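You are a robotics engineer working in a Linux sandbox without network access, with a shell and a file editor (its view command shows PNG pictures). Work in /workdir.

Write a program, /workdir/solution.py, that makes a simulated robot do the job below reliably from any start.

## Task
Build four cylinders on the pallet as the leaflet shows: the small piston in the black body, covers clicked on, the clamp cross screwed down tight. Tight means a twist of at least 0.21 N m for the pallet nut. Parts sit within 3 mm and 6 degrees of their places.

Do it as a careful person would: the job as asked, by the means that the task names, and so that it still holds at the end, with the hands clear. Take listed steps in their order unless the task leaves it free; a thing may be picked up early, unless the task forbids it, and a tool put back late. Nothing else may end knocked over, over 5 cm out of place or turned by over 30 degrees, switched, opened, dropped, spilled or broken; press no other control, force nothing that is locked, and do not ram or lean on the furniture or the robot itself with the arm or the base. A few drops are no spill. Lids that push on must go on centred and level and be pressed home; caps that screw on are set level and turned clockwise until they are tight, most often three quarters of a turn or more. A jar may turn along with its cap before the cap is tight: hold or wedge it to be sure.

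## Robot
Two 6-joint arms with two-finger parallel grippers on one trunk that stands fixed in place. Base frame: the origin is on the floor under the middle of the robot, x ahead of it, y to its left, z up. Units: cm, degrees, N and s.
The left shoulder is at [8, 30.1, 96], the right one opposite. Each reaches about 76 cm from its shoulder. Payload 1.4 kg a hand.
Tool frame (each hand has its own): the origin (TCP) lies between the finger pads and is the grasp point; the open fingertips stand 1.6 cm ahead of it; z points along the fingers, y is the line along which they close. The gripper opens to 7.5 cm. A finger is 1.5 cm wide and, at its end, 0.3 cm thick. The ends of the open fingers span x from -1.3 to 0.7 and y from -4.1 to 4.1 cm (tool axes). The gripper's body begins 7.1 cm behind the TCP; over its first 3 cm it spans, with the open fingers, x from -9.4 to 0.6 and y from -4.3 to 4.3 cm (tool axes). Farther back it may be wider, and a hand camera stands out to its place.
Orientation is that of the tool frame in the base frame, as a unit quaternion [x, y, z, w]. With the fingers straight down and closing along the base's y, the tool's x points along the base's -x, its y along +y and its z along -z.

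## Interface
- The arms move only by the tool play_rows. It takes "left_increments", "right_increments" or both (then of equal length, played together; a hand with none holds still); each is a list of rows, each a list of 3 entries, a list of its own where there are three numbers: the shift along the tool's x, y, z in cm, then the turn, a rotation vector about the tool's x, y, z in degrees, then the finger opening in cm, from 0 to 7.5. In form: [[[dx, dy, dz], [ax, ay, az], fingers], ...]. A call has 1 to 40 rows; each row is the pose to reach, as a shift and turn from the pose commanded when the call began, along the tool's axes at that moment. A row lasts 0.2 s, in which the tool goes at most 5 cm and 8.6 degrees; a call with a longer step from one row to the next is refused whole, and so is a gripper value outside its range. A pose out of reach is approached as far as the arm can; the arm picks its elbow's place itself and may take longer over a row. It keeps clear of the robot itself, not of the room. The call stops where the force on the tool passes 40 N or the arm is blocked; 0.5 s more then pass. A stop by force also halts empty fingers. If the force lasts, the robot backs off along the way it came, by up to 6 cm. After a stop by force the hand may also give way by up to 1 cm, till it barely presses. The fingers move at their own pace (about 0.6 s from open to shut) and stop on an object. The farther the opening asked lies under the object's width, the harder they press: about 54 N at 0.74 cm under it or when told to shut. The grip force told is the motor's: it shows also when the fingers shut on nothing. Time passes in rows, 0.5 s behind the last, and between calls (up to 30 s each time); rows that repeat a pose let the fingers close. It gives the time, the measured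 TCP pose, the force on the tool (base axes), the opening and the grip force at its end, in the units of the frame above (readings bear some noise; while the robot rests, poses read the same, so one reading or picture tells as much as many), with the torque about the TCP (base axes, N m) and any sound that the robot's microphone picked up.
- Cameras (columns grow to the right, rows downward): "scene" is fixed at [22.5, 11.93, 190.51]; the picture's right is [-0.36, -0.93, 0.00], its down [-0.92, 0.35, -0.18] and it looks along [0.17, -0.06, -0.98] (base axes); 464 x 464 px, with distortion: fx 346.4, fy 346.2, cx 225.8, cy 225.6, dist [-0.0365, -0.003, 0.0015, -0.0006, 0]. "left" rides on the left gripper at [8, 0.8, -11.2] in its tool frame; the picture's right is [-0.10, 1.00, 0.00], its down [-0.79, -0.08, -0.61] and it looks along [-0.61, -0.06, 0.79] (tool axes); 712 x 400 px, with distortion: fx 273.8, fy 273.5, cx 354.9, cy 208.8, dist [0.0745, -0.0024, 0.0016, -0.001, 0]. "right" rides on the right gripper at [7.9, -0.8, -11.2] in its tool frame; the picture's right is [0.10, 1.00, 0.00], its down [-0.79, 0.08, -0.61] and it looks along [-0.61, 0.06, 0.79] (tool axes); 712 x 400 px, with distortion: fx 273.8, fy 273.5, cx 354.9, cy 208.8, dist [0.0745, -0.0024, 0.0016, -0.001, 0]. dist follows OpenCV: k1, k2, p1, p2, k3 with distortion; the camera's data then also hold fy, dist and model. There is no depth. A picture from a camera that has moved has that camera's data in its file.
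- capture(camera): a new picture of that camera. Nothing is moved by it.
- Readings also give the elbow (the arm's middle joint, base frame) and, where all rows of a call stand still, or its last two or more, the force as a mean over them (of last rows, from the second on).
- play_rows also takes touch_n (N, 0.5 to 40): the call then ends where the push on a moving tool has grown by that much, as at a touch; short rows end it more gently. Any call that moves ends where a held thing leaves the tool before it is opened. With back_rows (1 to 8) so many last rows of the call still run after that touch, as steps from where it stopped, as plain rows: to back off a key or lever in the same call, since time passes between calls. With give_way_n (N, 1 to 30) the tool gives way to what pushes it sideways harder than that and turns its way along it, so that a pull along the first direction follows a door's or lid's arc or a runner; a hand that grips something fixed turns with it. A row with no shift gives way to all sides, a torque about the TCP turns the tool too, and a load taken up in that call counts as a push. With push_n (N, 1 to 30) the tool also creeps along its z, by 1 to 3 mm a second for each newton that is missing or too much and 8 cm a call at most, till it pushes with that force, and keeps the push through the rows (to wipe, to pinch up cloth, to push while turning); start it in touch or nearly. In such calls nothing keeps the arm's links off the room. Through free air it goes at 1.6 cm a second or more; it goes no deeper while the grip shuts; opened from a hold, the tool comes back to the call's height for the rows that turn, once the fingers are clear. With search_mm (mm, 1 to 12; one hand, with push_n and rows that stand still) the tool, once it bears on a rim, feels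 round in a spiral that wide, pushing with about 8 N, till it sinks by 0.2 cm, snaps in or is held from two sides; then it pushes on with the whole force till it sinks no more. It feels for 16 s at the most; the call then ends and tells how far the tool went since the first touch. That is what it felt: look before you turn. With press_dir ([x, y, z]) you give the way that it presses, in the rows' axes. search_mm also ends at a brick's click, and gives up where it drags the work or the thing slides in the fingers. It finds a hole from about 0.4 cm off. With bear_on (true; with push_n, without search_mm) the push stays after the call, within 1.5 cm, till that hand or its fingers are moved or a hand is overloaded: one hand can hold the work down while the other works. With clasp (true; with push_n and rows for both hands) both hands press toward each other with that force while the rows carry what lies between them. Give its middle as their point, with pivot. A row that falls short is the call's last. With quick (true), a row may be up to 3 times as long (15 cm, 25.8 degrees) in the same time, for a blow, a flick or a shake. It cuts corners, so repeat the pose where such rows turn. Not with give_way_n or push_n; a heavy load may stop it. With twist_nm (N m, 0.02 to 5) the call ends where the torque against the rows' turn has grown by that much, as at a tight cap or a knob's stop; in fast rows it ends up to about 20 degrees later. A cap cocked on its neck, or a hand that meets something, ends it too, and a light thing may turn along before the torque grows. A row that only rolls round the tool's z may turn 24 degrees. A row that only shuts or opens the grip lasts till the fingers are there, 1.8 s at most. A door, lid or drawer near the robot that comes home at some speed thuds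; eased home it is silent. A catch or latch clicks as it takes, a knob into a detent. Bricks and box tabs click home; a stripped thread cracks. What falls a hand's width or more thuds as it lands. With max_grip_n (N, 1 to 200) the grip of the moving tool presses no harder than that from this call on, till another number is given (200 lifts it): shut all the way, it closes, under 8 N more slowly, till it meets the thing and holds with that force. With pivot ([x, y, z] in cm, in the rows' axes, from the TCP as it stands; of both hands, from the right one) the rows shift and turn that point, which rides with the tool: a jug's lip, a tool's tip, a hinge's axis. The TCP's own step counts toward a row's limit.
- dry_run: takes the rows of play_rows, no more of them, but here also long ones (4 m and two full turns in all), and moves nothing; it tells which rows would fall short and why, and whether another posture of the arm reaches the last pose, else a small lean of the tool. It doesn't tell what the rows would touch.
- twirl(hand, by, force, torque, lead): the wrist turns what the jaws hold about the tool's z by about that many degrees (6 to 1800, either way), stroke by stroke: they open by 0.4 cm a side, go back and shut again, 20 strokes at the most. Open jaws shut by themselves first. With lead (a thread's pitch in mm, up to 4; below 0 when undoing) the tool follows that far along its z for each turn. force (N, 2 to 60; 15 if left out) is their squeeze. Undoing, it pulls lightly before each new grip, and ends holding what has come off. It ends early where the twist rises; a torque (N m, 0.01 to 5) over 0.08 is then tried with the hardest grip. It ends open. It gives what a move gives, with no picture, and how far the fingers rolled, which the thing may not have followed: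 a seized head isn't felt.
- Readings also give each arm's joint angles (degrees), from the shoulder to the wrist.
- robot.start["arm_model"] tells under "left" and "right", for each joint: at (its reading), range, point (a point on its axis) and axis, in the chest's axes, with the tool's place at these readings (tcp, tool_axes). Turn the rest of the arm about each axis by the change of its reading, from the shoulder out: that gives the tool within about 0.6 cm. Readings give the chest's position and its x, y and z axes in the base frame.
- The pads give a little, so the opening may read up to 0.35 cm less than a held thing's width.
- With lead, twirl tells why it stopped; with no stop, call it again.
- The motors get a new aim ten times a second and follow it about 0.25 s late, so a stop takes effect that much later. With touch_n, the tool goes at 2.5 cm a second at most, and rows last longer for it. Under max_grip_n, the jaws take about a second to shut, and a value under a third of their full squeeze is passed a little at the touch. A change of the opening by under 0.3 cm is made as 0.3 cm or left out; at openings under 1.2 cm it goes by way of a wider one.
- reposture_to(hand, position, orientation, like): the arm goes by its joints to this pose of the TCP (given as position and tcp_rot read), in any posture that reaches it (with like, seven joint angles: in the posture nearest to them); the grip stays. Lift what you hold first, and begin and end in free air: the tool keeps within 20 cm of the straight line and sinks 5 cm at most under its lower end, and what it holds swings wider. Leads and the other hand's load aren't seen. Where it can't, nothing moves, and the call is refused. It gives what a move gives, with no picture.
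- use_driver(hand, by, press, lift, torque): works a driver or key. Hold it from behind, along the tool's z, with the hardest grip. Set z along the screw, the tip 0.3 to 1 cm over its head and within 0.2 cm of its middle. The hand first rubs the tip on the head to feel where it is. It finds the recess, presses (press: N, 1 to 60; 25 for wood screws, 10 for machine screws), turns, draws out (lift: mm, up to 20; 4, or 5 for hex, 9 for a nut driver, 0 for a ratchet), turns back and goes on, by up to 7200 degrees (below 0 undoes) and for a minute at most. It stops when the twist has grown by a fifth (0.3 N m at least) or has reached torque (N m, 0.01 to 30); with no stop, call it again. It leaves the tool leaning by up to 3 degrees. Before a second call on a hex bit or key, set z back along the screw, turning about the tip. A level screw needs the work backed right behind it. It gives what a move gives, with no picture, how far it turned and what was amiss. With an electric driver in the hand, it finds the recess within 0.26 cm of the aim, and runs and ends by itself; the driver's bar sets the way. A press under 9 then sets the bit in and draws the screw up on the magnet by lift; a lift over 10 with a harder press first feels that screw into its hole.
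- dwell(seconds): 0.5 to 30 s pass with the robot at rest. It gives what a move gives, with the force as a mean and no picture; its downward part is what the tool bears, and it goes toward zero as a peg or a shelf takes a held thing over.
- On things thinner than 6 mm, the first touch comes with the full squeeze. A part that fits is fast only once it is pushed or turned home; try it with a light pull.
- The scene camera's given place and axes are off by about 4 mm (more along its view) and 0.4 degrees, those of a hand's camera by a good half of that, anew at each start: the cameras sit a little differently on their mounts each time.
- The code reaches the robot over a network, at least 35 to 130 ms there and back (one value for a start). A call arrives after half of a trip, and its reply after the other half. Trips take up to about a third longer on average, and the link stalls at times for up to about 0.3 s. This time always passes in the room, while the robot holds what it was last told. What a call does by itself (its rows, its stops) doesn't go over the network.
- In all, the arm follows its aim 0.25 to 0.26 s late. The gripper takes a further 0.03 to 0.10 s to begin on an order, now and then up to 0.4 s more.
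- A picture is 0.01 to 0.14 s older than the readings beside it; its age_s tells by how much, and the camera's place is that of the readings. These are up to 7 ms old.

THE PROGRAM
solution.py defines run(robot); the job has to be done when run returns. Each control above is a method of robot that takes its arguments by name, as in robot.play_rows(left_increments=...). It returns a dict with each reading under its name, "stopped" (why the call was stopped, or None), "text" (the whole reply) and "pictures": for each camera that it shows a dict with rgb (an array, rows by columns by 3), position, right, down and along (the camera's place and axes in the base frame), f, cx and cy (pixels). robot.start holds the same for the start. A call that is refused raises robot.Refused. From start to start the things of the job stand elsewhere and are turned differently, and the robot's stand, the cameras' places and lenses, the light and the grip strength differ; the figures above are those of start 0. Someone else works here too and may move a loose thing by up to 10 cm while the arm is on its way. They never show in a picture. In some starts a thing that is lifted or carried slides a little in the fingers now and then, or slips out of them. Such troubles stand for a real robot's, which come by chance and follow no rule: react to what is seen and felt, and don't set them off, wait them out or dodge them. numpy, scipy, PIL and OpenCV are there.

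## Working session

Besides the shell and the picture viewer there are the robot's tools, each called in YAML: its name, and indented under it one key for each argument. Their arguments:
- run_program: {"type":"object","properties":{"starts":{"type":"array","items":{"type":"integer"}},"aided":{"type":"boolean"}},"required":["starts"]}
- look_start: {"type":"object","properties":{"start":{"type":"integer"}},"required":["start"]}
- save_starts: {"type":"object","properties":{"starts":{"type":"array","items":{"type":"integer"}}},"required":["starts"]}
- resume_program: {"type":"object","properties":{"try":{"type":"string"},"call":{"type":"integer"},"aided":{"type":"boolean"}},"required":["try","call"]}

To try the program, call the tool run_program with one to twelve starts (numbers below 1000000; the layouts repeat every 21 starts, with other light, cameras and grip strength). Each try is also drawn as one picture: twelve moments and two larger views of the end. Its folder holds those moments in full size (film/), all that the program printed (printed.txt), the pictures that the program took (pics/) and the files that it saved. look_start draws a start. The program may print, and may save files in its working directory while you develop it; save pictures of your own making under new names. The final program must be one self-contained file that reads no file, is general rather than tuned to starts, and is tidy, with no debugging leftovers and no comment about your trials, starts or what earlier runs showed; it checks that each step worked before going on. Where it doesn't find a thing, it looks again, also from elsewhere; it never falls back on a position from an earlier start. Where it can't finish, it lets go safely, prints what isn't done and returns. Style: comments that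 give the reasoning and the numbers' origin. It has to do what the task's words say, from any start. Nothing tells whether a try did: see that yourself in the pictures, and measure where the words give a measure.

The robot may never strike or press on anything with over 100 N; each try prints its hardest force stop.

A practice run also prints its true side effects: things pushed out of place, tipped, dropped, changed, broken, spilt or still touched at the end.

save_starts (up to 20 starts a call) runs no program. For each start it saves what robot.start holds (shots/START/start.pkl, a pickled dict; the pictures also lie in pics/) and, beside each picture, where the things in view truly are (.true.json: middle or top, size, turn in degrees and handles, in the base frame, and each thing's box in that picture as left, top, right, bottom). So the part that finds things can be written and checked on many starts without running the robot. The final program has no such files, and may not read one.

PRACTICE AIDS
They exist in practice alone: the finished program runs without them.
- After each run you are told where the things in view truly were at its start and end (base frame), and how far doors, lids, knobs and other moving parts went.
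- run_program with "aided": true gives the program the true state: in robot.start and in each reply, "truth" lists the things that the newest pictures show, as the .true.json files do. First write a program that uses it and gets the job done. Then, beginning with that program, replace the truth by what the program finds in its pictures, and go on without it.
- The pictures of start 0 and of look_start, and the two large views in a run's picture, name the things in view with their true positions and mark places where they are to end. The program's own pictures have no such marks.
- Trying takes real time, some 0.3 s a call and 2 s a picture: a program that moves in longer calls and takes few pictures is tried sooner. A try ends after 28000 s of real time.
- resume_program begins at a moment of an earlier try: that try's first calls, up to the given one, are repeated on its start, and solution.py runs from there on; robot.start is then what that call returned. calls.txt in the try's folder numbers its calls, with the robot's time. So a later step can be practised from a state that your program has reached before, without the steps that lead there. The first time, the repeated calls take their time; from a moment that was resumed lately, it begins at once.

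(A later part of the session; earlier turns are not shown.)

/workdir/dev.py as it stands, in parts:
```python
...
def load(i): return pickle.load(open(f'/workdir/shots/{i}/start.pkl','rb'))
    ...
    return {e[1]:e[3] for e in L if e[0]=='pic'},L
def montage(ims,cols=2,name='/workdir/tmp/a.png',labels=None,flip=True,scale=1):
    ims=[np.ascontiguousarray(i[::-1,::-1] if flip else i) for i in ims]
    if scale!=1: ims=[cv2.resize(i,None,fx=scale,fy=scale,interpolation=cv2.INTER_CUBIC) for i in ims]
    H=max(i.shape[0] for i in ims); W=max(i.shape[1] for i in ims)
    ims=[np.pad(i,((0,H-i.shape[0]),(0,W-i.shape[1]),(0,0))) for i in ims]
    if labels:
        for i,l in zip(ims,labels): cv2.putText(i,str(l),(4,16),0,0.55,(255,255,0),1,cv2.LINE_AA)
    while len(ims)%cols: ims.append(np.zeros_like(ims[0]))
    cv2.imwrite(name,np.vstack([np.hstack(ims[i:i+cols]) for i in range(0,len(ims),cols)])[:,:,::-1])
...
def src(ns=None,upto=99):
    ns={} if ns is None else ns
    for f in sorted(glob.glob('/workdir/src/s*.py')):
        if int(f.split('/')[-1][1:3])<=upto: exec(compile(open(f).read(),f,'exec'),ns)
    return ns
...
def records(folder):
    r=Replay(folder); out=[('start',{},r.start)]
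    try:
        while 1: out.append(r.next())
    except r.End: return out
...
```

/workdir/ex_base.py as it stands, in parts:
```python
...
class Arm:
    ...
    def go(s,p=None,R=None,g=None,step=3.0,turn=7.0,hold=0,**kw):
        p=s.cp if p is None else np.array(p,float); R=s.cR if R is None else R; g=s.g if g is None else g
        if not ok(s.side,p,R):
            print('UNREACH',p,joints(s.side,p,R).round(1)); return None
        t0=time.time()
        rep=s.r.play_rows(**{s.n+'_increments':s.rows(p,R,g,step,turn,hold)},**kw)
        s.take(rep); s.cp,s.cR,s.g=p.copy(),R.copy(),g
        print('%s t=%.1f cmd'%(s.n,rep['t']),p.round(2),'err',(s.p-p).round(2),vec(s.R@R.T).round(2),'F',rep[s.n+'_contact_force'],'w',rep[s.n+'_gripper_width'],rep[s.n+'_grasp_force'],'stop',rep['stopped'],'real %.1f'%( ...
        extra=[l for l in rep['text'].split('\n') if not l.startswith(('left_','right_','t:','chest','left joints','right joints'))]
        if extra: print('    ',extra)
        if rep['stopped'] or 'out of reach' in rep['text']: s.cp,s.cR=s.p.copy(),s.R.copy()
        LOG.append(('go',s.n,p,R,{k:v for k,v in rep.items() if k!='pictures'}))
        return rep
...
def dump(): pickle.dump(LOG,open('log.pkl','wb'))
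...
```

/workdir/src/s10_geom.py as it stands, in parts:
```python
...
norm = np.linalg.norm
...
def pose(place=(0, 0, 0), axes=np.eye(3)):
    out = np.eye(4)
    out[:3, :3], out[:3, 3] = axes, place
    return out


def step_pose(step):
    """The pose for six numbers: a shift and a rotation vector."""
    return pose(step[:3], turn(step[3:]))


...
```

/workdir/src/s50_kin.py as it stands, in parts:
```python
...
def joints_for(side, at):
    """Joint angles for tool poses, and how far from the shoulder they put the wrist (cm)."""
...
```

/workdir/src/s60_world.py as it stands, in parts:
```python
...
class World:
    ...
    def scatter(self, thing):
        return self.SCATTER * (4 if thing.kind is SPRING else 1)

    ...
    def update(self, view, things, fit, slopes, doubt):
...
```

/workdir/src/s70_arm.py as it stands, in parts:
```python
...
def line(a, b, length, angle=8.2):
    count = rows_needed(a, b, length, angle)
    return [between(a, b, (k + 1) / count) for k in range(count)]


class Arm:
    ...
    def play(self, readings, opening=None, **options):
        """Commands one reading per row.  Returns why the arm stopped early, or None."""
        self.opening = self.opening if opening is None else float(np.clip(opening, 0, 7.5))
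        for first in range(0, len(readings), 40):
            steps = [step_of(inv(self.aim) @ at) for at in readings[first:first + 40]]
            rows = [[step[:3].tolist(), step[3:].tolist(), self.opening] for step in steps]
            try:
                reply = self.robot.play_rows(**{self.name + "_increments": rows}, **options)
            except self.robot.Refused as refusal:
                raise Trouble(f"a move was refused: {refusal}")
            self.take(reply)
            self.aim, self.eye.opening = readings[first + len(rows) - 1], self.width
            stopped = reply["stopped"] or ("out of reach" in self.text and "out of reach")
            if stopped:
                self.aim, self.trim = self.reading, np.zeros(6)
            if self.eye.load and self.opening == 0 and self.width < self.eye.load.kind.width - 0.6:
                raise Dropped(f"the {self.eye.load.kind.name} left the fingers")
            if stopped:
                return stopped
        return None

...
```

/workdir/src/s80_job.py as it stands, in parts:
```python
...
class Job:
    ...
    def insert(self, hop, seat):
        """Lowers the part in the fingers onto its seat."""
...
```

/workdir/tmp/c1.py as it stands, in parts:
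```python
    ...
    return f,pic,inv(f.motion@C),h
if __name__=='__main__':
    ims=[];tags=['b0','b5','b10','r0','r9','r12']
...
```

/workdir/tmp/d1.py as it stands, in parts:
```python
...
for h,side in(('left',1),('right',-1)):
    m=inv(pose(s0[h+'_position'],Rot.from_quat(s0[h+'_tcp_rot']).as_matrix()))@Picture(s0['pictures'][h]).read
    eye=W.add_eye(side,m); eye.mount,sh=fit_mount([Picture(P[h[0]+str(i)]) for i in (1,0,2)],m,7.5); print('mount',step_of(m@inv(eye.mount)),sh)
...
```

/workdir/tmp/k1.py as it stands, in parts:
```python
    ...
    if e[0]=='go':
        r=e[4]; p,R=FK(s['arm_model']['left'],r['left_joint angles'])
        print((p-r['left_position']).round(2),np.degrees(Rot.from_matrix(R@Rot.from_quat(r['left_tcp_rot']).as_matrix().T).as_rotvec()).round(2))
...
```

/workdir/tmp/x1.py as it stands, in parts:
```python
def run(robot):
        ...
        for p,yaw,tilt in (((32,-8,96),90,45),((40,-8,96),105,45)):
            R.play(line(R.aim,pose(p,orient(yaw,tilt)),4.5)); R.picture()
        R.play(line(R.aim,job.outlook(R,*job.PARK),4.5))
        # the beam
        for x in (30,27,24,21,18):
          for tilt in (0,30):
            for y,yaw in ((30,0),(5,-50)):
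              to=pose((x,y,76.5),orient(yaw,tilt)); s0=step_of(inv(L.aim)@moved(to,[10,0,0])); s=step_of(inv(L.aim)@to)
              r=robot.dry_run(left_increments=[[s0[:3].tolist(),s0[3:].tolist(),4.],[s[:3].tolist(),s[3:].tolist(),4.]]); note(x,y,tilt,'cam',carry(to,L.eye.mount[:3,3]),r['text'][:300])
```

View /workdir/runs/010_start17/film.png

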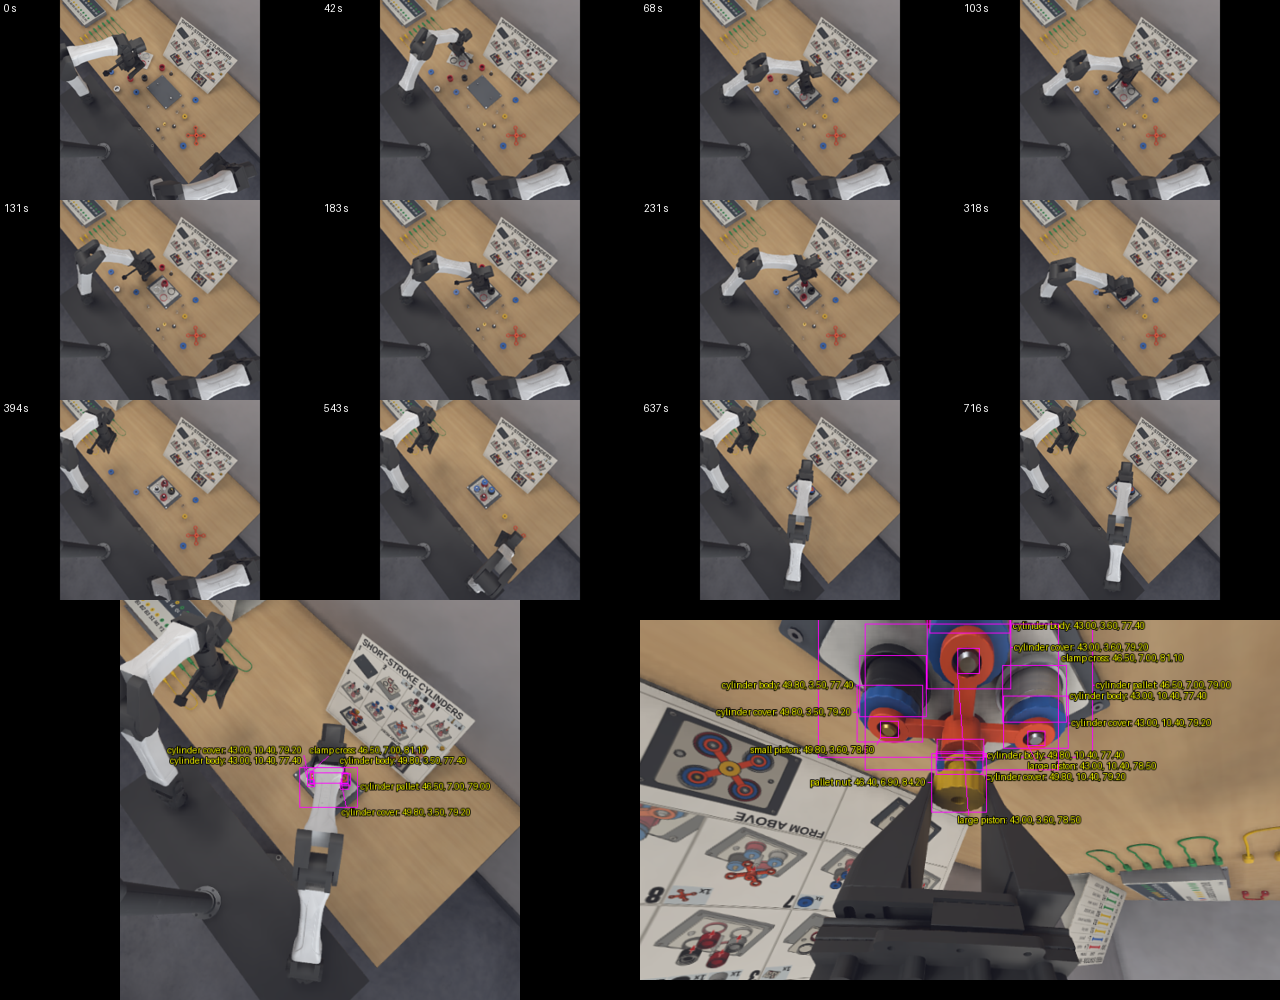

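```bash
cd /workdir; cat > tmp/lg.sh <<'E'
#!/bin/bash
# lg.sh run from to [width]
awk -v a=$2 -v b=$3 '{n=substr($1,2)+0} n>=a && n<=b' /workdir/runs/$1/log.txt | sed 's/  */ /g; s/\[ /[/g; s/ \]/]/g; s/0\.\([0-9]\)/.\1/g' | sed 's/\([1-9]\)\.\([0-9]\)/\1.\2/g' | cut -c1-${4:-150}
E
cat > tmp/lg.sh <<'E'
#!/bin/bash
awk -v a=$2 -v b=$3 '{n=substr($1,2)+0} n>=a && n<=b' /workdir/runs/$1/log.txt | sed -E 's/ +/ /g; s/\[ /[/g; s/ \]/]/g; s/([^0-9])0\.([0-9])/\1.\2/g' | cut -c1-${4:-150}
E
chmod +x tmp/lg.sh; tmp/lg.sh 010_start17 27 100 | grep -v "looked for"; grep -n -i "click\|sound" runs/010_start17/log.txt | head
```

```text
[27 37] l 14 rows [51.53 36.94 85.47] lag [.01 -.03 -.3] F [.1 -.3 .1] T [0. -.02 -.02] w 3.41 
[28 37] look shift [.06 -.01 -.08] [-.52 .07 .09] pallet:.91/545 cover:.93/44
[28 37] gap 12.384498 miss [.06 .02 7.63]
[29 39] l 6 rows [51.57 36.99 78.25] lag [-.03 -.11 -.28] F [.1 -.3 .2] T [-.02 .01 .01] w 3.41 
[30 40] l 1 rows [51.46 36.93 77.63] lag [.04 -.11 -.16] F [-2.1 0. .1] T [-.01 -.02 .01] w 3.41 
[31 40] l 1 rows [51.56 36.96 77.74] lag [.01 -.16 -.14] F [-1.7 -.6 -.7] T [.02 -.02 .04] w 3.41 
[32 40] look shift [-.06 .04 -.01] [-.12 -.03 -.01] pallet:.93/706 cover:1.00/39
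[32 40] gap 12.384498 miss [-.03 .1 -.03]
[33 41] l 1 rows [51.5 36.93 77.74] lag [.04 -.18 -.13] F [-1.1 .2 0.] T [.02 -.01 -.04] w 3.41 
[34 42] l 1 rows [51.49 36.93 77.78] lag [.05 -.18 -.17] F [0. -.2 1.3] T [-.07 .16 -.02] w 1.52 
[34 42] taken pallet width 1.52 off [.19 -.04 .87]
[35 44] l 3 rows [51.15 36.9 77.97] lag [.4 -.14 .86] F [-.1 .7 -3.1] T [-.01 -.11 -.02] w 1.52 
[36 44] hold share .92/728 surprise 11.8 loose [-.2 .08 -.05 .1 -.02 -.03] used [-.17 .07 -.04 .11 .04 -.03]
[36 44] look shift [.02 -.01 -.03] [-.02 -.05 0.] *pallet:.92/728 cover:1.00/49
[37 52] l 37 rows [46.71 7.4 81.27] lag [.27 -.38 .64] F [.2 .3 -2.9] T [.01 .01 .01] w 1.52 
[38 52] hold share .93/730 surprise 12.1 loose [-.21 .08 -.05 .11 .02 -.03] used [-.18 .07 -.04 .12 .08 -.03]
[38 52] look shift [-.06 .15 -.04] [.25 .08 .03] *pallet:.93/730 basepl:1.00/64 cover:1.00/44 nut:.70/10 largep:1.00/7 spring:.92/15 clampc:.58/7 cove
[39 53] l 2 rows [46.97 7.06 80.77] lag [.25 -.43 .66] F [-.1 .9 -2.] T [.03 .03 0.] w 1.52 
[40 54] l 1 rows [46.98 7.07 80.75] lag [.24 -.49 .68] F [-.5 1.1 -2.4] T [.02 -.02 -.03] w 1.52 
[41 55] l 1 rows [46.93 7. 80.75] lag [.26 -.49 .71] F [-.5 .6 -2.7] T [.01 .02 -.06] w 1.52 
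[42 55] hold share .94/729 surprise 12.1 loose [-.21 .08 -.05 .11 .01 -.02] used [-.18 .07 -.04 .12 .07 -.02]
[42 55] look shift [.01 .02 .01] [.02 0. .01] *pallet:.94/729 basepl:1.00/61 cover:.98/46 nut:.50/8 largep:.80/5 spring:.95/15 clampc:.51/6 spring:.97
[42 55] miss [-.01 .01 -.02] [-.22 -.19 .05]
[43 56] l 1 rows [46.9 6.96 80.52] lag [.31 -.44 .64] F [-2. 1.6 -2.9] T [0. -.02 .02] w 1.52 
[43 56] at entry [-.06 -.05 .19]
[44 57] l 3 rows [47.08 6.89 80.04] lag [.17 -.33 .24] F [-1.9 1. -2.3] T [-.03 -.05 -.03] w 1.52 
[44 57] entered [.13 -.12 .41]
[45 59] l 3 rows [46.86 7.01 80.6] lag [.41 -.44 1.26] F [1.2 -.6 -3.6] T [-.01 -.01 -.03] w 1.52 
[46 59] hold share .93/728 surprise 12.1 loose [-.2 .08 -.05 .12 -.07 .02] used [-.17 .07 -.04 .13 -0. .02]
[46 59] look shift [-.01 0. -.02] [.02 .01 0.] *pallet:.93/728 basepl:1.00/64 cover:1.00/47 nut:.57/7 largep:1.00/6 spring:1.00/15 clampc:.51/6 spring
[47 60] l 1 rows [46.91 7.01 80.45] lag [.36 -.44 .97] F [.9 -.5 -3.1] T [.02 -.02 -.01] w 1.52 
[48 61] l 1 rows [46.81 7.03 80.54] lag [.51 -.47 1.2] F [-1. 0. -3.5] T [-.02 .02 -.01] w 1.52 
[49 61] l 1 rows [46.93 7.01 80.66] lag [.54 -.47 1.31] F [3. -1.1 -3.6] T [-.04 0. 0.] w 1.52 
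[50 61] hold share .93/728 surprise 12.1 loose [-.2 .08 -.05 .12 -.08 .03] used [-.17 .07 -.04 .13 -.01 .03]
[50 61] look shift [-.05 -.01 -0.] [-0. .01 -.03] *pallet:.93/728 basepl:.95/62 cover:.85/47 nut:.64/11 largep:1.00/5 spring:.96/15 clampc:.44/7 sprin
[50 61] miss [-.07 -.01 -.12] [-.3 .24 .12]
[51 63] l 1 rows [46.89 6.87 80.53] lag [.59 -.33 1.12] F [-3.5 1.3 -2.4] T [.02 -.02 -.01] w 1.52 
[51 63] at entry [-.06 -.14 .2]
[52 64] l 4 rows [47.09 6.98 80.29] lag [.45 -.3 .46] F [.6 -.3 -.2] T [.17 -.04 -.01] w 1.52 
[52 64] entered [.14 -.03 .66]
[53 65] l 3 rows [46.92 7.08 80.87] lag [.63 -.4 1.47] F [0. .5 -3.] T [.02 .02 -.02] w 1.52 
[54 65] hold share .93/728 surprise 12.1 loose [-.2 .08 -.05 .13 -.07 .04] used [-.17 .07 -.04 .13 -0. .03]
[54 65] look shift [-.03 -.02 .01] [-.01 -0. -.03] *pallet:.93/728 basepl:.96/63 cover:.85/46 nut:.64/11 largep:.81/5 spring:.96/15 clampc:.56/9 sprin
[55 66] l 1 rows [47.02 6.96 80.84] lag [.45 -.45 1.06] F [.5 -1.1 -3.3] T [-.01 0. .01] w 1.52 
[56 67] l 1 rows [46.91 6.88 80.65] lag [.41 -.48 1.19] F [.9 .4 -2.8] T [.01 .06 -.01] w 1.52 
[57 68] l 1 rows [46.87 6.89 80.68] lag [.42 -.52 1.29] F [1.2 .4 -4.] T [-.02 0. -.01] w 1.52 
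[58 68] hold share .93/728 surprise 12.1 loose [-.2 .08 -.05 .13 -.07 .05] used [-.17 .07 -.04 .14 0. .05]
[58 68] look shift [.03 .02 -.01] [.02 .01 .03] *pallet:.93/728 basepl:.97/62 cover:1.00/46 nut:.73/11 largep:.60/5 spring:.80/15 clampc:.67/9 spring:
[58 68] miss [.03 .07 -.12] [-.17 .18 -.05]
[59 69] l 1 rows [46.94 6.83 80.57] lag [.35 -.5 1.08] F [.9 -.8 -2.6] T [.05 .05 -.02] w 1.52 
[59 69] at entry [.07 -.01 .24]
[60 71] l 4 rows [46.88 6.89 80.3] lag [.34 -.55 .42] F [2.1 -.3 .1] T [.19 0. -.03] w 1.52 
[60 71] entered [0. .05 .66]
[61 72] l 3 rows [46.63 6.92 80.81] lag [.61 -.57 1.49] F [1.6 .3 -4.] T [-.01 .02 -.01] w 1.52 
[62 72] hold share .92/730 surprise 12.1 loose [-.21 .08 -.05 .14 -.04 .06] used [-.17 .07 -.04 .15 .03 .06]
[62 72] look shift [.02 .02 -.01] [.03 -.01 .02] *pallet:.92/730 basepl:1.00/62 cover:.98/46 nut:.80/15 largep:.93/8 spring:.88/15 clampc:.67/9 spring
[63 73] l 1 rows [46.85 7.06 80.75] lag [.53 -.4 1.11] F [1.3 -.2 -3.4] T [.02 .02 .01] w 1.52 
[64 74] l 1 rows [47.01 7.19 80.83] lag [.56 -.42 1.06] F [-1.7 .6 -4.] T [.01 -.01 -.02] w 1.52 
[65 74] hold share .93/729 surprise 12.1 loose [-.21 .08 -.05 .14 -.04 .07] used [-.17 .07 -.04 .14 .02 .07]
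[65 74] look shift [-.04 -.02 .03] [-.03 -0. -.03] *pallet:.93/729 basepl:.95/62 cover:.78/46 nut:.64/11 largep:1.00/5 spring:.89/15 clampc:.73/11 spr
[65 74] miss [-.06 .01 .08] [-.03 .22 .08]
[66 75] l 2 rows [47.12 7.05 80.82] lag [.47 -.3 .7] F [-1.4 .7 -2.1] T [.04 .03 0.] w 1.52 
[66 75] at entry [.08 -.12 .49]
[67 76] l 4 rows [47.17 7.16 79.57] lag [.34 -.3 .78] F [5.3 -2.1 -3.9] T [-.08 -.01 .03] w 1.52 
[67 76] entered [.13 -0. -.07]
[68 77] l 2 rows [47.14 7.19 78.98] lag [.36 -.33 .56] F [-.5 -.9 -2.9] T [.01 .04 .01] w 1.52 
[68 77] lowered [.11 .03 .16]
[69 79] l 3 rows [47.12 7.16 78.85] lag [-.19 .12 -.58] F [2.5 -1.5 1.9] T [.31 .24 -.03] w 1.52 
[69 79] pressed 4 [.09 0. .03]
[70 79] l 1 rows [47.15 7.12 78.9] lag [.35 -.26 .64] F [.6 -.2 -3.2] T [.04 .05 -.02] w 1.52 
[71 79] hold share .92/719 surprise 12.0 loose [-.22 .08 -.05 .07 .19 .17] used [-.19 .07 -.05 .09 .24 .16]
[71 79] look shift [-.01 -.07 -0.] [-.01 -.01 -.02] *pallet:.92/719 basepl:.94/146 cover:.98/48 largep:.62/5 spring:.95/15 spring:.99/18
[71 79] home [.1 -.12 .07]
[72 81] l 1 rows [47.14 7.07 78.88] lag [.35 -.28 .66] F [-.4 .9 -.1] T [.02 -.01 -.01] w 2.62 
[73 82] l 4 rows [47.58 6.86 82.79] lag [0. -.1 .31] F [-2.5 .8 -.6] T [.01 -.06 -.02] w 2.62 
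[74 82] look shift [.03 -.1 .04] [-.06 -.09 -.04] basepl:.99/145 cover:.98/45 largep:.82/39 spring:.81/15 pallet:.94/624 cover:1.00/19 spring:.93/16
[74 82] stands pallet [-.04 -.03 -.01 -0. 0. -.08]
[74 82] HOP red body [36.31 29.4] left cost .4 tilt 15 yaws .0 10.0 [50.49 10.36 75.8] True
[75 87] l 20 rows [36.23 29.32 81.3] lag [-.01 .07 -.16] F [.1 .5 .7] T [-.01 .06 -.02] w 5.83 
[76 87] look shift [-.07 -.01 .02] [-.04 .13 -.08] basepl:.96/107 cover:.96/26 redbod:1.00/14 pallet:.96/352 cover:.88/68 redbod:.89/109 blackb:1.00/4
[76 87] gap 4.7937994 miss [-.04 -.05 4.68]
[77 89] l 4 rows [36.22 29.41 77.08] lag [-.03 .02 -.1] F [-.3 .4 -.4] T [.02 0. .02] w 5.83 
[78 90] l 1 rows [36.21 29.38 76.68] lag [-.04 .01 -.13] F [.2 -.1 .4] T [-.02 .02 -.04] w 5.83 
[79 90] look shift [-.03 -.02 .01] [-0. .05 -.02] basepl:1.00/63 cover:1.00/19 pallet:.94/244 cover:.72/82 redbod:.86/131 blackb:1.00/9 cover:.64/16
[79 90] gap 4.7937994 miss [-.02 .01 .05]
[80 92] l 1 rows [36.2 29.35 76.62] lag [-.05 .02 -.06] F [.9 -.7 1.4] T [.01 -.02 .03] w 3.85 
[80 92] taken red body width 3.85 off [.12 .01 .81]
[81 93] l 2 rows [35.84 29.41 77.45] lag [.33 -.04 .22] F [.2 -1. -2.4] T [-.01 -.02 .02] w 3.92 
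[82 93] hold share .96/86 surprise 2.4 loose [-.01 -0. -.07 .64 .66 -.03] used [-0. -.01 -.05 .48 .47 -0.]
[82 93] look shift [-.03 .02 -.06] [.02 .06 .03] *redbod:.96/86 basepl:1.00/79 cover:.99/17 pallet:.95/291 cover:.76/81 blackb:1.00/12 cover:.75/22
[83 96] l 14 rows [50.38 10.44 81.1] lag [.07 -.09 -.27] F [.1 -.6 -.7] T [0. 0. -.04] w 3.85 
[84 96] hold share .89/77 surprise 1.8 loose [.04 -.06 -.03 -.89 -.52 -.01] used [.03 -.04 -.03 -.55 -.37 -0.]
[84 96] look shift [-.02 .04 .04] [-.12 .07 .08] *redbod:.89/77 basepl:.98/151 cover:1.00/40 largep:.96/13 redbod:1.00/64 pallet:.90/525 blackb:.99/44
[85 98] l 3 rows [50.45 10.27 79.6] lag [.06 -.03 -.22] F [.1 0. -.2] T [-.01 .04 -.02] w 3.85 
[86 98] l 1 rows [50.32 10.43 79.18] lag [.18 -.11 .25] F [.9 -.7 -.6] T [-.01 .03 -.02] w 3.85 
[87 99] l 1 rows [50.37 10.38 79.48] lag [.25 -.15 .42] F [.5 .8 0.] T [.02 -.04 -.01] w 3.85 
[88 100] l 1 rows [50.59 10.37 79.79] lag [.09 -.18 .29] F [4.8 -3.2 -.5] T [-.04 .06 .02] w 3.85 
[89 100] hold share .62/74 surprise 2.3 loose [.06 -.07 -.02 -.99 -.76 0.] used [.04 -.04 -.03 -.67 -.53 -0.]
[89 100] look shift [-.02 0. -.03] [-.02 .08 .02] *redbod:.62/74 basepl:.98/150 cover:1.00/32 largep:.97/23 redbod:1.00/60 pallet:.86/574 blackb:.97/4
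[89 100] miss [.14 .03 .11] [-0. -.12 .15]
[90 101] l 1 rows [50.36 10.33 79.48] lag [.16 -.17 .46] F [.7 .1 -.8] T [-.04 .06 0.] w 3.85 
[91 102] l 1 rows [50.39 10.32 79.59] lag [.2 -.16 .53] F [-.9 .6 -.9] T [.01 -.01 .04] w 3.85 
[92 102] look shift [0. .02 .01] [-0. 0. .01] *redbod:.53/73 basepl:.98/148 cover:1.00/32 largep:.95/25 redbod:.96/58 pallet:.85/580 blackb:.95/43
[92 102] miss [-.04 0. -.06] [.23 -.32 .01]
[93 103] l 1 rows [50.55 10.27 79.62] lag [.08 -.09 .23] F [5.1 -2.6 -.7] T [-.02 .06 .01] w 3.85 
[93 103] at entry [.11 -.07 .41]
[94 104] l 4 rows [50.51 10.31 79.04] lag [-.01 -.06 -.29] F [0. .2 -.1] T [0. -.01 -.03] w 3.85 
[94 104] entered [.08 -.03 .53]
[95 106] l 3 rows [50.27 10.39 79.78] lag [.25 -.14 .55] F [-1.3 -.4 -.7] T [-.03 -.03 -.01] w 3.85 
[96 106] hold share .73/70 surprise 127.1 loose [.44 -.61 .4 .77 .61 .04] used [.44 -.6 .4 .77 .61 .04]
[96 106] look shift [.01 .01 0.] [-.01 .01 0.] *redbod:.73/70 basepl:.98/150 cover:.94/35 largep:.98/26 redbod:1.00/57 pallet:.86/567 blackb:.96/44
[97 107] l 2 rows [51.13 10.37 79.51] lag [.12 0. -.04] F [-4.6 2.2 0.] T [0. -.02 0.] w 3.85 
[98 108] l 1 rows [51.2 10.48 79.3] lag [.11 -.01 -.11] F [-.5 .3 .1] T [.05 0. .05] w 3.85 
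[99 108] hold share .67/74 surprise 65.8 loose [-.32 .44 -.34 -.41 -.23 -3.62] used [-.32 .44 -.34 -.4 -.23 -3.59]
[99 108] look shift [-.06 -.19 .05] [-.02 -.03 -.11] *redbod:.67/74 basepl:.97/151 cover:.90/30 largep:.93/29 redbod:.97/64 pallet:.85/563 blackb:.97/
[99 108] miss [.51 -.09 -.21] [-1.29 -.07 -3.3]
[100 109] l 1 rows [50.93 10.46 79.32] lag [-.19 -.1 .13] F [4.7 -1.1 .4] T [.06 -.01 -.04] w 3.85 
```

```bash
cd /workdir; cat > tmp/servo.py <<'E'
import sys; sys.path.insert(0,'/workdir')
from dev import *
globals().update(src(upto=50))
def moves(folder):
    R=records(folder); st=R[0][2]; out=[]
    rd=lambda r,n: pose(r[n+'_position'],Rot.from_quat(r[n+'_tcp_rot']).as_matrix())
    aim={n:rd(st,n) for n in('left','right')}; last=dict(aim)
    for k,(name,kw,r) in enumerate(R):
        if name!='play_rows' or 'refused' in r: continue
        n='left' if 'left_increments' in kw else 'right'; side=1 if n=='left' else -1
        rows=kw[n+'_increments']; a0=aim[n]; aim[n]=a0@step_pose(np.r_[rows[-1][0],rows[-1][1]])
        now=rd(r,n); J=lambda T: joints_for(side,T)[0]
        out.append(dict(k=k,n=n,rows=len(rows),c0=J(a0),c=J(aim[n]),q0=J(last[n]),q=J(now),qr=np.array(r[n+'_joint angles'] if n+'_joint angles' in r else r[n+'_joint_angles']),w=r[n+'_gripper_width'],F=r[n+'_contact_force'],T=r[n+'_wrist_torque'],g=r[n+'_grasp_force'],text=r['text']))
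        last[n]=now
        if r['stopped']: aim[n]=now
    return out
if __name__=='__main__':
    M=moves('runs/010_start17'); pickle.dump(M,open('tmp/M.pkl','wb'))
    np.set_printoptions(suppress=True,precision=2,linewidth=200)
    for m in M:
        if 83<=m['k']<=96 or 39<=m['k']<=52: print(m['k'],m['rows'],'dc',m['c']-m['c0'],'dq',m['q']-m['q0'],'lag',m['c']-m['q'])
    import matplotlib; matplotlib.use('Agg'); import matplotlib.pyplot as P
    f,ax=P.subplots(2,6,figsize=(18,8))
    for r,n in enumerate(('left','right')):
        S=[m for m in M if m['n']==n and m['k']>74 and np.linalg.norm(m['F'])<9]
        for j in range(6):
            ax[r,j].scatter([np.clip(m['q'][j]-m['q0'][j],-2,2) for m in S],[m['c'][j]-m['q'][j] for m in S],s=6,c=[min(m['rows'],5) for m in S]); ax[r,j].set_ylim(-1.2,1.2); ax[r,j].grid()
    P.tight_layout(); P.savefig('tmp/a.png',dpi=80)
E
python tmp/servo.py
```

```text
39 2 dc [ 0.18  0.55  0.09 -1.67 -0.62 -0.08] dq [ 0.09  0.33  0.51 -2.01 -0.68 -0.33] lag [ 0.14 -0.45 -0.7   0.17 -0.52 -0.05]
40 1 dc [ 0.07 -0.   -0.04  0.01 -0.    0.07] dq [ 0.01  0.11 -0.18  0.17  0.06 -0.01] lag [ 0.2  -0.55 -0.56  0.01 -0.57  0.03]
41 1 dc [ 0.08  0.   -0.07  0.03  0.    0.08] dq [ 0.1  -0.02  0.04 -0.06 -0.    0.1 ] lag [ 0.18 -0.53 -0.67  0.1  -0.57  0.01]
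43 1 dc [ 0.01  0.24  0.28 -0.52 -0.01 -0.01] dq [ 0.09  0.12  0.34 -0.5  -0.    0.1 ] lag [ 0.09 -0.41 -0.74  0.07 -0.58 -0.1 ]
44 3 dc [-0.07  0.72  0.76 -1.45  0.   -0.07] dq [ 0.05  0.29  0.59 -1.42  0.23 -0.01] lag [-0.03  0.03 -0.57  0.05 -0.81 -0.16]
45 3 dc [-0.02 -1.1  -1.72  2.82 -0.   -0.02] dq [-0.04  0.01 -1.36  2.34 -0.1   0.04] lag [-0.01 -1.08 -0.94  0.53 -0.71 -0.22]
47 1 dc [ 0.02  0.34  0.38 -0.68  0.06 -0.02] dq [-0.04 -0.05  0.41 -0.6  -0.02 -0.1 ] lag [ 0.05 -0.7  -0.96  0.44 -0.63 -0.15]
48 1 dc [-0.11 -0.22 -0.34  0.48 -0.24 -0.12] dq [-0.07  0.17 -0.52  0.79 -0.29  0.01] lag [ 0.01 -1.09 -0.78  0.13 -0.58 -0.27]
49 1 dc [-0.04 -0.45  0.29 -0.42  0.04 -0.04] dq [-0.11 -0.4   0.48 -0.6  -0.19 -0.12] lag [ 0.08 -1.15 -0.96  0.31 -0.35 -0.2 ]
51 1 dc [-0.    0.1   0.57 -0.92  0.14  0.03] dq [ 0.14  0.1   0.11 -0.43  0.04  0.19] lag [-0.06 -1.14 -0.51 -0.18 -0.26 -0.35]
52 4 dc [-0.17  0.6   1.01 -1.54  0.   -0.18] dq [-0.21  0.05  0.48 -0.85  0.04 -0.31] lag [-0.03 -0.59  0.02 -0.86 -0.3  -0.22]
83 14 dc [ 21.27  33.14 -66.87  36.5    6.78  30.32] dq [ 21.21  32.42 -66.96  36.74   6.77  30.49] lag [ 0.06  0.48 -0.27 -0.2  -0.05 -0.05]
85 3 dc [ 0.44  0.28  3.03 -4.35  0.99  0.18] dq [ 0.44  0.86  2.04 -3.52  0.79  0.12] lag [ 0.05 -0.1   0.73 -1.03  0.15  0.01]
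86 1 dc [-0.02 -0.43  0.71 -0.56  0.12 -0.04] dq [-0.06 -0.34  1.65 -1.52  0.1  -0.09] lag [ 0.09 -0.19 -0.22 -0.07  0.17  0.05]
87 1 dc [ 0.03 -0.   -1.11  1.12  0.01  0.03] dq [ 0.01  0.03 -0.78  0.85 -0.05  0.02] lag [ 0.11 -0.23 -0.55  0.21  0.23  0.06]
88 1 dc [ 0.04 -0.15 -0.11  0.06  0.1   0.02] dq [-0.04 -0.14 -0.44  0.17  0.21  0.03] lag [ 0.19 -0.24 -0.23  0.1   0.11  0.05]
90 1 dc [ 0.18 -0.39  1.   -0.76  0.24  0.11] dq [ 0.2   0.01  0.64 -0.42  0.17  0.09] lag [ 0.17 -0.64  0.13 -0.25  0.18  0.08]
91 1 dc [-0.04  0.02 -0.45  0.42 -0.01 -0.04] dq [-0.02  0.1  -0.45  0.45 -0.06 -0.01] lag [ 0.15 -0.72  0.14 -0.28  0.23  0.05]
93 1 dc [ 0.02  0.07  0.56 -0.85  0.1  -0.01] dq [ 0.07 -0.16  0.3  -0.7   0.17 -0.11] lag [ 0.1  -0.5   0.4  -0.43  0.16  0.15]
94 4 dc [-0.01  0.57  1.58 -2.15 -0.01 -0.01] dq [-0.   -0.04  1.5  -1.82  0.08  0.09] lag [ 0.09  0.11  0.49 -0.77  0.08  0.05]
95 3 dc [-0.01 -1.31 -1.36  2.66  0.   -0.02] dq [-0.03 -0.41 -1.07  2.3  -0.19  0.04] lag [ 0.12 -0.78  0.19 -0.4   0.27  0.  ]Traceback (most recent call last):
  File "/workdir/tmp/servo.py", line 22, in <module>
    import matplotlib; matplotlib.use('Agg'); import matplotlib.pyplot as P
    ^^^^^^^^^^^^^^^^^
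ModuleNotFoundError: No module named 'matplotlib'
```

```bash
cd /workdir; cat >> dev.py <<'E'
def scatter(panels,cols,xl,yl,size=220,name='/workdir/tmp/a.png'):
    ims=[]
    for title,X,Y,C in panels:
        im=np.full((size,size,3),255,np.uint8); f=lambda x,y:(int((x-xl[0])/(xl[1]-xl[0])*(size-1)),int((yl[1]-y)/(yl[1]-yl[0])*(size-1)))
        for y in np.arange(np.ceil(yl[0]*2)/2,yl[1],.5): cv2.line(im,f(xl[0],y),f(xl[1],y),(200,200,200) if y else (0,0,0))
        cv2.line(im,f(0,yl[0]),f(0,yl[1]),(0,0,0)); cv2.rectangle(im,(0,0),(size-1,size-1),(0,0,0))
        for x,y,c in zip(X,Y,C): cv2.circle(im,f(x,y),1,[(220,0,0),(0,150,0),(0,0,255)][c],-1)
        cv2.putText(im,title,(4,14),0,.45,(0,0,0)); ims.append(im)
    montage(ims,cols,name,flip=False)
E
python - <<'E'
import sys; sys.path.insert(0,'/workdir')
from dev import *
M=pickle.load(open('/workdir/tmp/M.pkl','rb')); P=[]
for n in ('left','right'):
    S=[m for m in M if m['n']==n and m['k']>74 and np.linalg.norm(m['F'])<9]
    for j in range(6): P.append((n+str(j+1),[np.clip(m['q'][j]-m['q0'][j],-2.4,2.4) for m in S],[m['c'][j]-m['q'][j] for m in S],[0 if m['rows']==1 else 1 if m['rows']<8 else 2 for m in S]))
scatter(P,6,(-2.5,2.5),(-1.5,1.5),240)
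E
```

```text
(no output)
```

View /workdir/tmp/a.png

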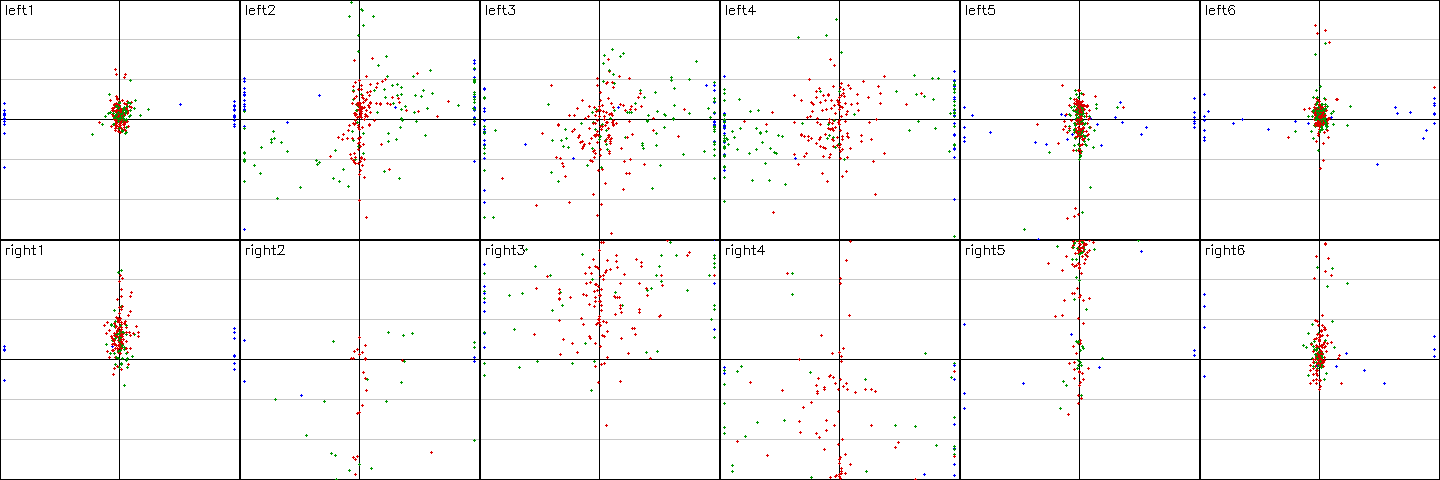

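```bash
cd /workdir; grep -n "pressed 12" runs/010_start17/log.txt | cut -c1-60; tmp/lg.sh 010_start17 484 500 200| grep -v "look\|hold";  tmp/lg.sh 010_start17 515 530 200| grep -v "look\|hold"; python - <<'E'
import sys; sys.path.insert(0,'/workdir')
from dev import *
R=records('/workdir/runs/010_start17')
ks=set()
for i,(n,k,r) in enumerate(R):
    if n=='play_rows':
        new=set(r)-ks
        if new: print(i,new if i>1 else sorted(new))
        ks|=set(r)
print(R[489][2]['text'])
E
```

```text
674:[426 444] pressed 12 [-0.07  0.08 -0.08]
727:[459 484] pressed 12 [-0.12  0.07 -0.12]
774:[488 524] pressed 12 [-0.29  0.06 -0.2 ]
820:[516 560] pressed 12 [-0.3  -0.08 -0.19]
[484 517] miss [-.04 .05 -.06] [.18 -.2 .15]
[485 518] r 1 rows [43.39 10.64 83.2] lag [-.04 -.15 -.15] F [.1 .5 1.] T [0. .03 -.01] w 3.85 ['stops so far: 2']
[485 518] at entry [-.01 .05 .22]
[486 519] r 4 rows [43.38 10.61 82.19] lag [-.02 -.17 -.05] F [-.7 .5 .6] T [0. .06 -.01] w 3.85 ['stops so far: 2']
[486 519] entered [-.02 .01 -.09]
[487 521] r 4 rows [43.47 10.62 80.82] lag [-.11 -.18 -.32] F [-2.1 -2.1 1.1] T [-.01 .04 -.03] w 3.85 ['stops so far: 2']
[487 521] lowered [.07 .02 .17]
[488 524] r 16 rows [43.11 10.66 80.44] lag [-3.18 -3.53 -5.92] F [-.3 .1 11.8] T [-.07 .01 .01] w 3.85 ['stops so far: 2']
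[488 524] pressed 12 [-.29 .06 -.2]
[489 527] r 10 rows [42.83 10.61 80.11] lag [-5.44 -6.01 -8.93] F [-.6 -.6 19.6] T [-.09 .1 .01] w 3.85 ['heard: snap', 'stops so far: 2']
[489 527] pressed 20 [-.57 .02 -.54]
[490 530] r 10 rows [42.45 10.39 79.24] lag [-7.74 -8.51 -10.86] F [-.4 -1.6 25.1] T [-.14 -.01 .01] w 3.85 ['stops so far: 2']
[490 530] pressed 28 [-.96 -.2 -1.41]
[491 531] r 7 rows [43.19 10.76 80.66] lag [0. 0. 0.] F [.3 -.2 2.8] T [-.04 .03 -.03] w 3.85 ['stops so far: 3', 'stopped in row 4 (right hand): the arm was blocked; the commanded pose is now the mea
[491 531] pressed 34 [-.21 .17 .01]
[492 532] r 1 rows [43.2 10.75 80.67] lag [.17 -.31 -.17] F [-1. -2.3 4.6] T [-.09 .04 .05] w 3.85 ['stops so far: 3']
[493 532] home [-.12 .03 .09]
[494 534] r 1 rows [43.16 10.39 80.37] lag [.31 -.08 .23] F [-.7 -.9 .8] T [-.02 -.07 0.] w 4.95 ['stops so far: 3']
[495 535] r 4 rows [42.4 10. 81.98] lag [.73 .37 1.99] F [-1.3 -1.5 -.4] T [.02 -.01 -.05] w 4.95 ['stops so far: 3']
[496 535] stands cover [.04 .01 .06 -.21 .69 110.45]
[496 535] HOP cover [31.56 -26.42] right cost .0 tilt 20 yaws 20.0 40.0 [43.48 3.78 78.46] True
[497 539] r 15 rows [31.03 -26.73 80.45] lag [.39 .29 .28] F [-.3 .2 1.] T [.02 .01 -.02] w 5.74 ['stops so far: 3']
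[498 539] gap 1.4 miss [-.44 -.24 4.32]
[499 541] r 4 rows [31.19 -26.67 76.67] lag [.6 .53 .31] F [1.2 .7 1.] T [0. .01 -.04] w 5.74 ['stops so far: 3']
[500 542] r 1 rows [31.4 -26.49 76.11] lag [.6 .58 .39] F [-.5 .2 1.] T [-.01 .05 .01] w 5.74 ['stops so far: 3']
[515 557] r 4 rows [43.33 3.74 80.68] lag [.52 .29 1.12] F [-.2 .6 3.4] T [-.04 .07 .01] w 3.85 ['stops so far: 3']
[515 557] lowered [-.03 .06 .09]
[516 560] r 14 rows [43.07 3.6 80.4] lag [-2.45 -2.5 -3.41] F [-1. -.4 12.] T [-.01 .07 -.01] w 3.85 ['stops so far: 3']
[516 560] pressed 12 [-.3 -.08 -.19]
[517 563] r 9 rows [42.76 3.62 80.14] lag [-4.49 -4.66 -5.86] F [.8 .4 17.7] T [-.08 .09 .03] w 3.85 ['heard: snap', 'stops so far: 3']
[517 563] pressed 20 [-.61 -.05 -.45]
[518 565] r 9 rows [42.45 3.53 79.78] lag [-6.65 -6.81 -7.78] F [1.1 -.5 24.1] T [-.05 .05 .1] w 3.85 ['stops so far: 3']
[518 565] pressed 28 [-.91 -.15 -.81]
[519 567] r 6 rows [42.18 3.47 79.24] lag [-8.27 -8.5 -8.68] F [3.9 2. 29.] T [-.17 .05 .07] w 3.85 ['stops so far: 3']
[519 567] pressed 34 [-1.18 -.2 -1.35]
[520 570] r 12 rows [43.28 3.81 80.63] lag [.58 .22 1.16] F [2.6 2. 1.6] T [-.02 .07 .02] w 3.85 ['stops so far: 3']
[521 570] home [-.07 .12 -.01]
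[522 571] r 1 rows [43.23 3.7 80.38] lag [.66 .32 1.37] F [1.2 .7 .4] T [-.01 -.02 .01] w 5.06 ['stops so far: 3']
[523 572] r 4 rows [43.13 3.62 83.13] lag [.59 .42 1.97] F [.5 0. -1.] T [.02 -.05 -.02] w 5.06 ['stops so far: 3']
[524 572] stands cover [-0. -.04 0. -.13 .11 -85.07]
[524 572] HOP clamp cross [41.84 -27.42] right cost .2 tilt 25 yaws 25.0 21.116055275600615 [47. 7.1 79.9] True
[525 576] r 14 rows [41.28 -27.82 80.24] lag [.37 .33 .68] F [.5 .1 .1] T [0. .03 .03] w 4.44 ['stops so far: 3']
[526 576] gap 9.390698 miss [-.39 -.22 3.9]
[527 578] r 3 rows [41.47 -27.48 76.84] lag [.57 .31 .73] F [.7 .1 .9] T [-.03 .03 .04] w 4.44 ['stops so far: 3']
[528 579] r 1 rows [41.6 -27.46 76.35] lag [.63 .25 .76] F [1.2 .2 .5] T [-.03 .01 .03] w 4.44 ['stops so far: 3']
[529 580] r 1 rows [41.56 -27.6 76.28] lag [.73 .34 .87] F [-1. .4 -.3] T [-.06 .02 -.04] w 4.44 ['stops so far: 3']
[530 580] r 1 rows [41.71 -27.57 76.34] lag [.68 .4 .91] F [-.3 0. .7] T [-.03 .01 .02] w 4.44 ['stops so far: 3']
1 ['chest axes', 'chest position', "left joints allow a turn about the tool's z of", 'left_contact_force', 'left_elbow', 'left_grasp_force', 'left_gripper_width', 'left_joint angles', 'left_position', 'left_tcp_rot', 'left_wrist_torque', 'pictures', 'right_contact_force', 'right_elbow', 'right_grasp_force', 'right_gripper_width', 'right_joint angles', 'right_position', 'right_tcp_rot', 'right_wrist_torque', 'stopped', 't', 'text', 'truth']
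14 {"right joints allow a turn about the tool's z of"}
34 {'left_mean force', 'right_mean force'}
427 {'heard'}
429 {'stopped in row 5 (left hand)', 'stops so far'}
462 {'stopped in row 6 (left hand)'}
491 {'stopped in row 4 (right hand)'}
t: 527.0
left_position: [31.6, 41.76, 97.59]
left_tcp_rot: [-0.211, 0.977, 0.007, -0.041]
left_contact_force: [0.8, -0.3, 0.4]
left_wrist_torque: [0.0, -0.04, -0.02]
left_gripper_width: 4.95
left_grasp_force: 0.0
left_joint angles: [-23.7, 15.7, 0.0, 88.5, 80.2, 91.8, 0.7]
left_elbow: [14.39, 33.7, 121.42]
right_position: [41.75, 11.91, 81.73]
right_tcp_rot: [-0.021, 0.958, 0.015, 0.287]
right_contact_force: [-0.6, -0.6, 19.6]
right_wrist_torque: [-0.09, 0.1, 0.01]
right_gripper_width: 3.85
right_grasp_force: 58.6
right_joint angles: [53.8, 55.8, 0.0, 61.7, 39.3, 114.8, 46.1]
right_elbow: [20.11, -10.79, 110.8]
right joints allow a turn about the tool's z of: [70.0, -170.0]
chest position: [-0.04, 0.01, 96.0]
chest axes: [[1.0, 0.0, 0.0003], [0.0, 1.0, 0.0], [-0.0003, 0.0, 1.0]]
heard: snap
stops so far: 2
```

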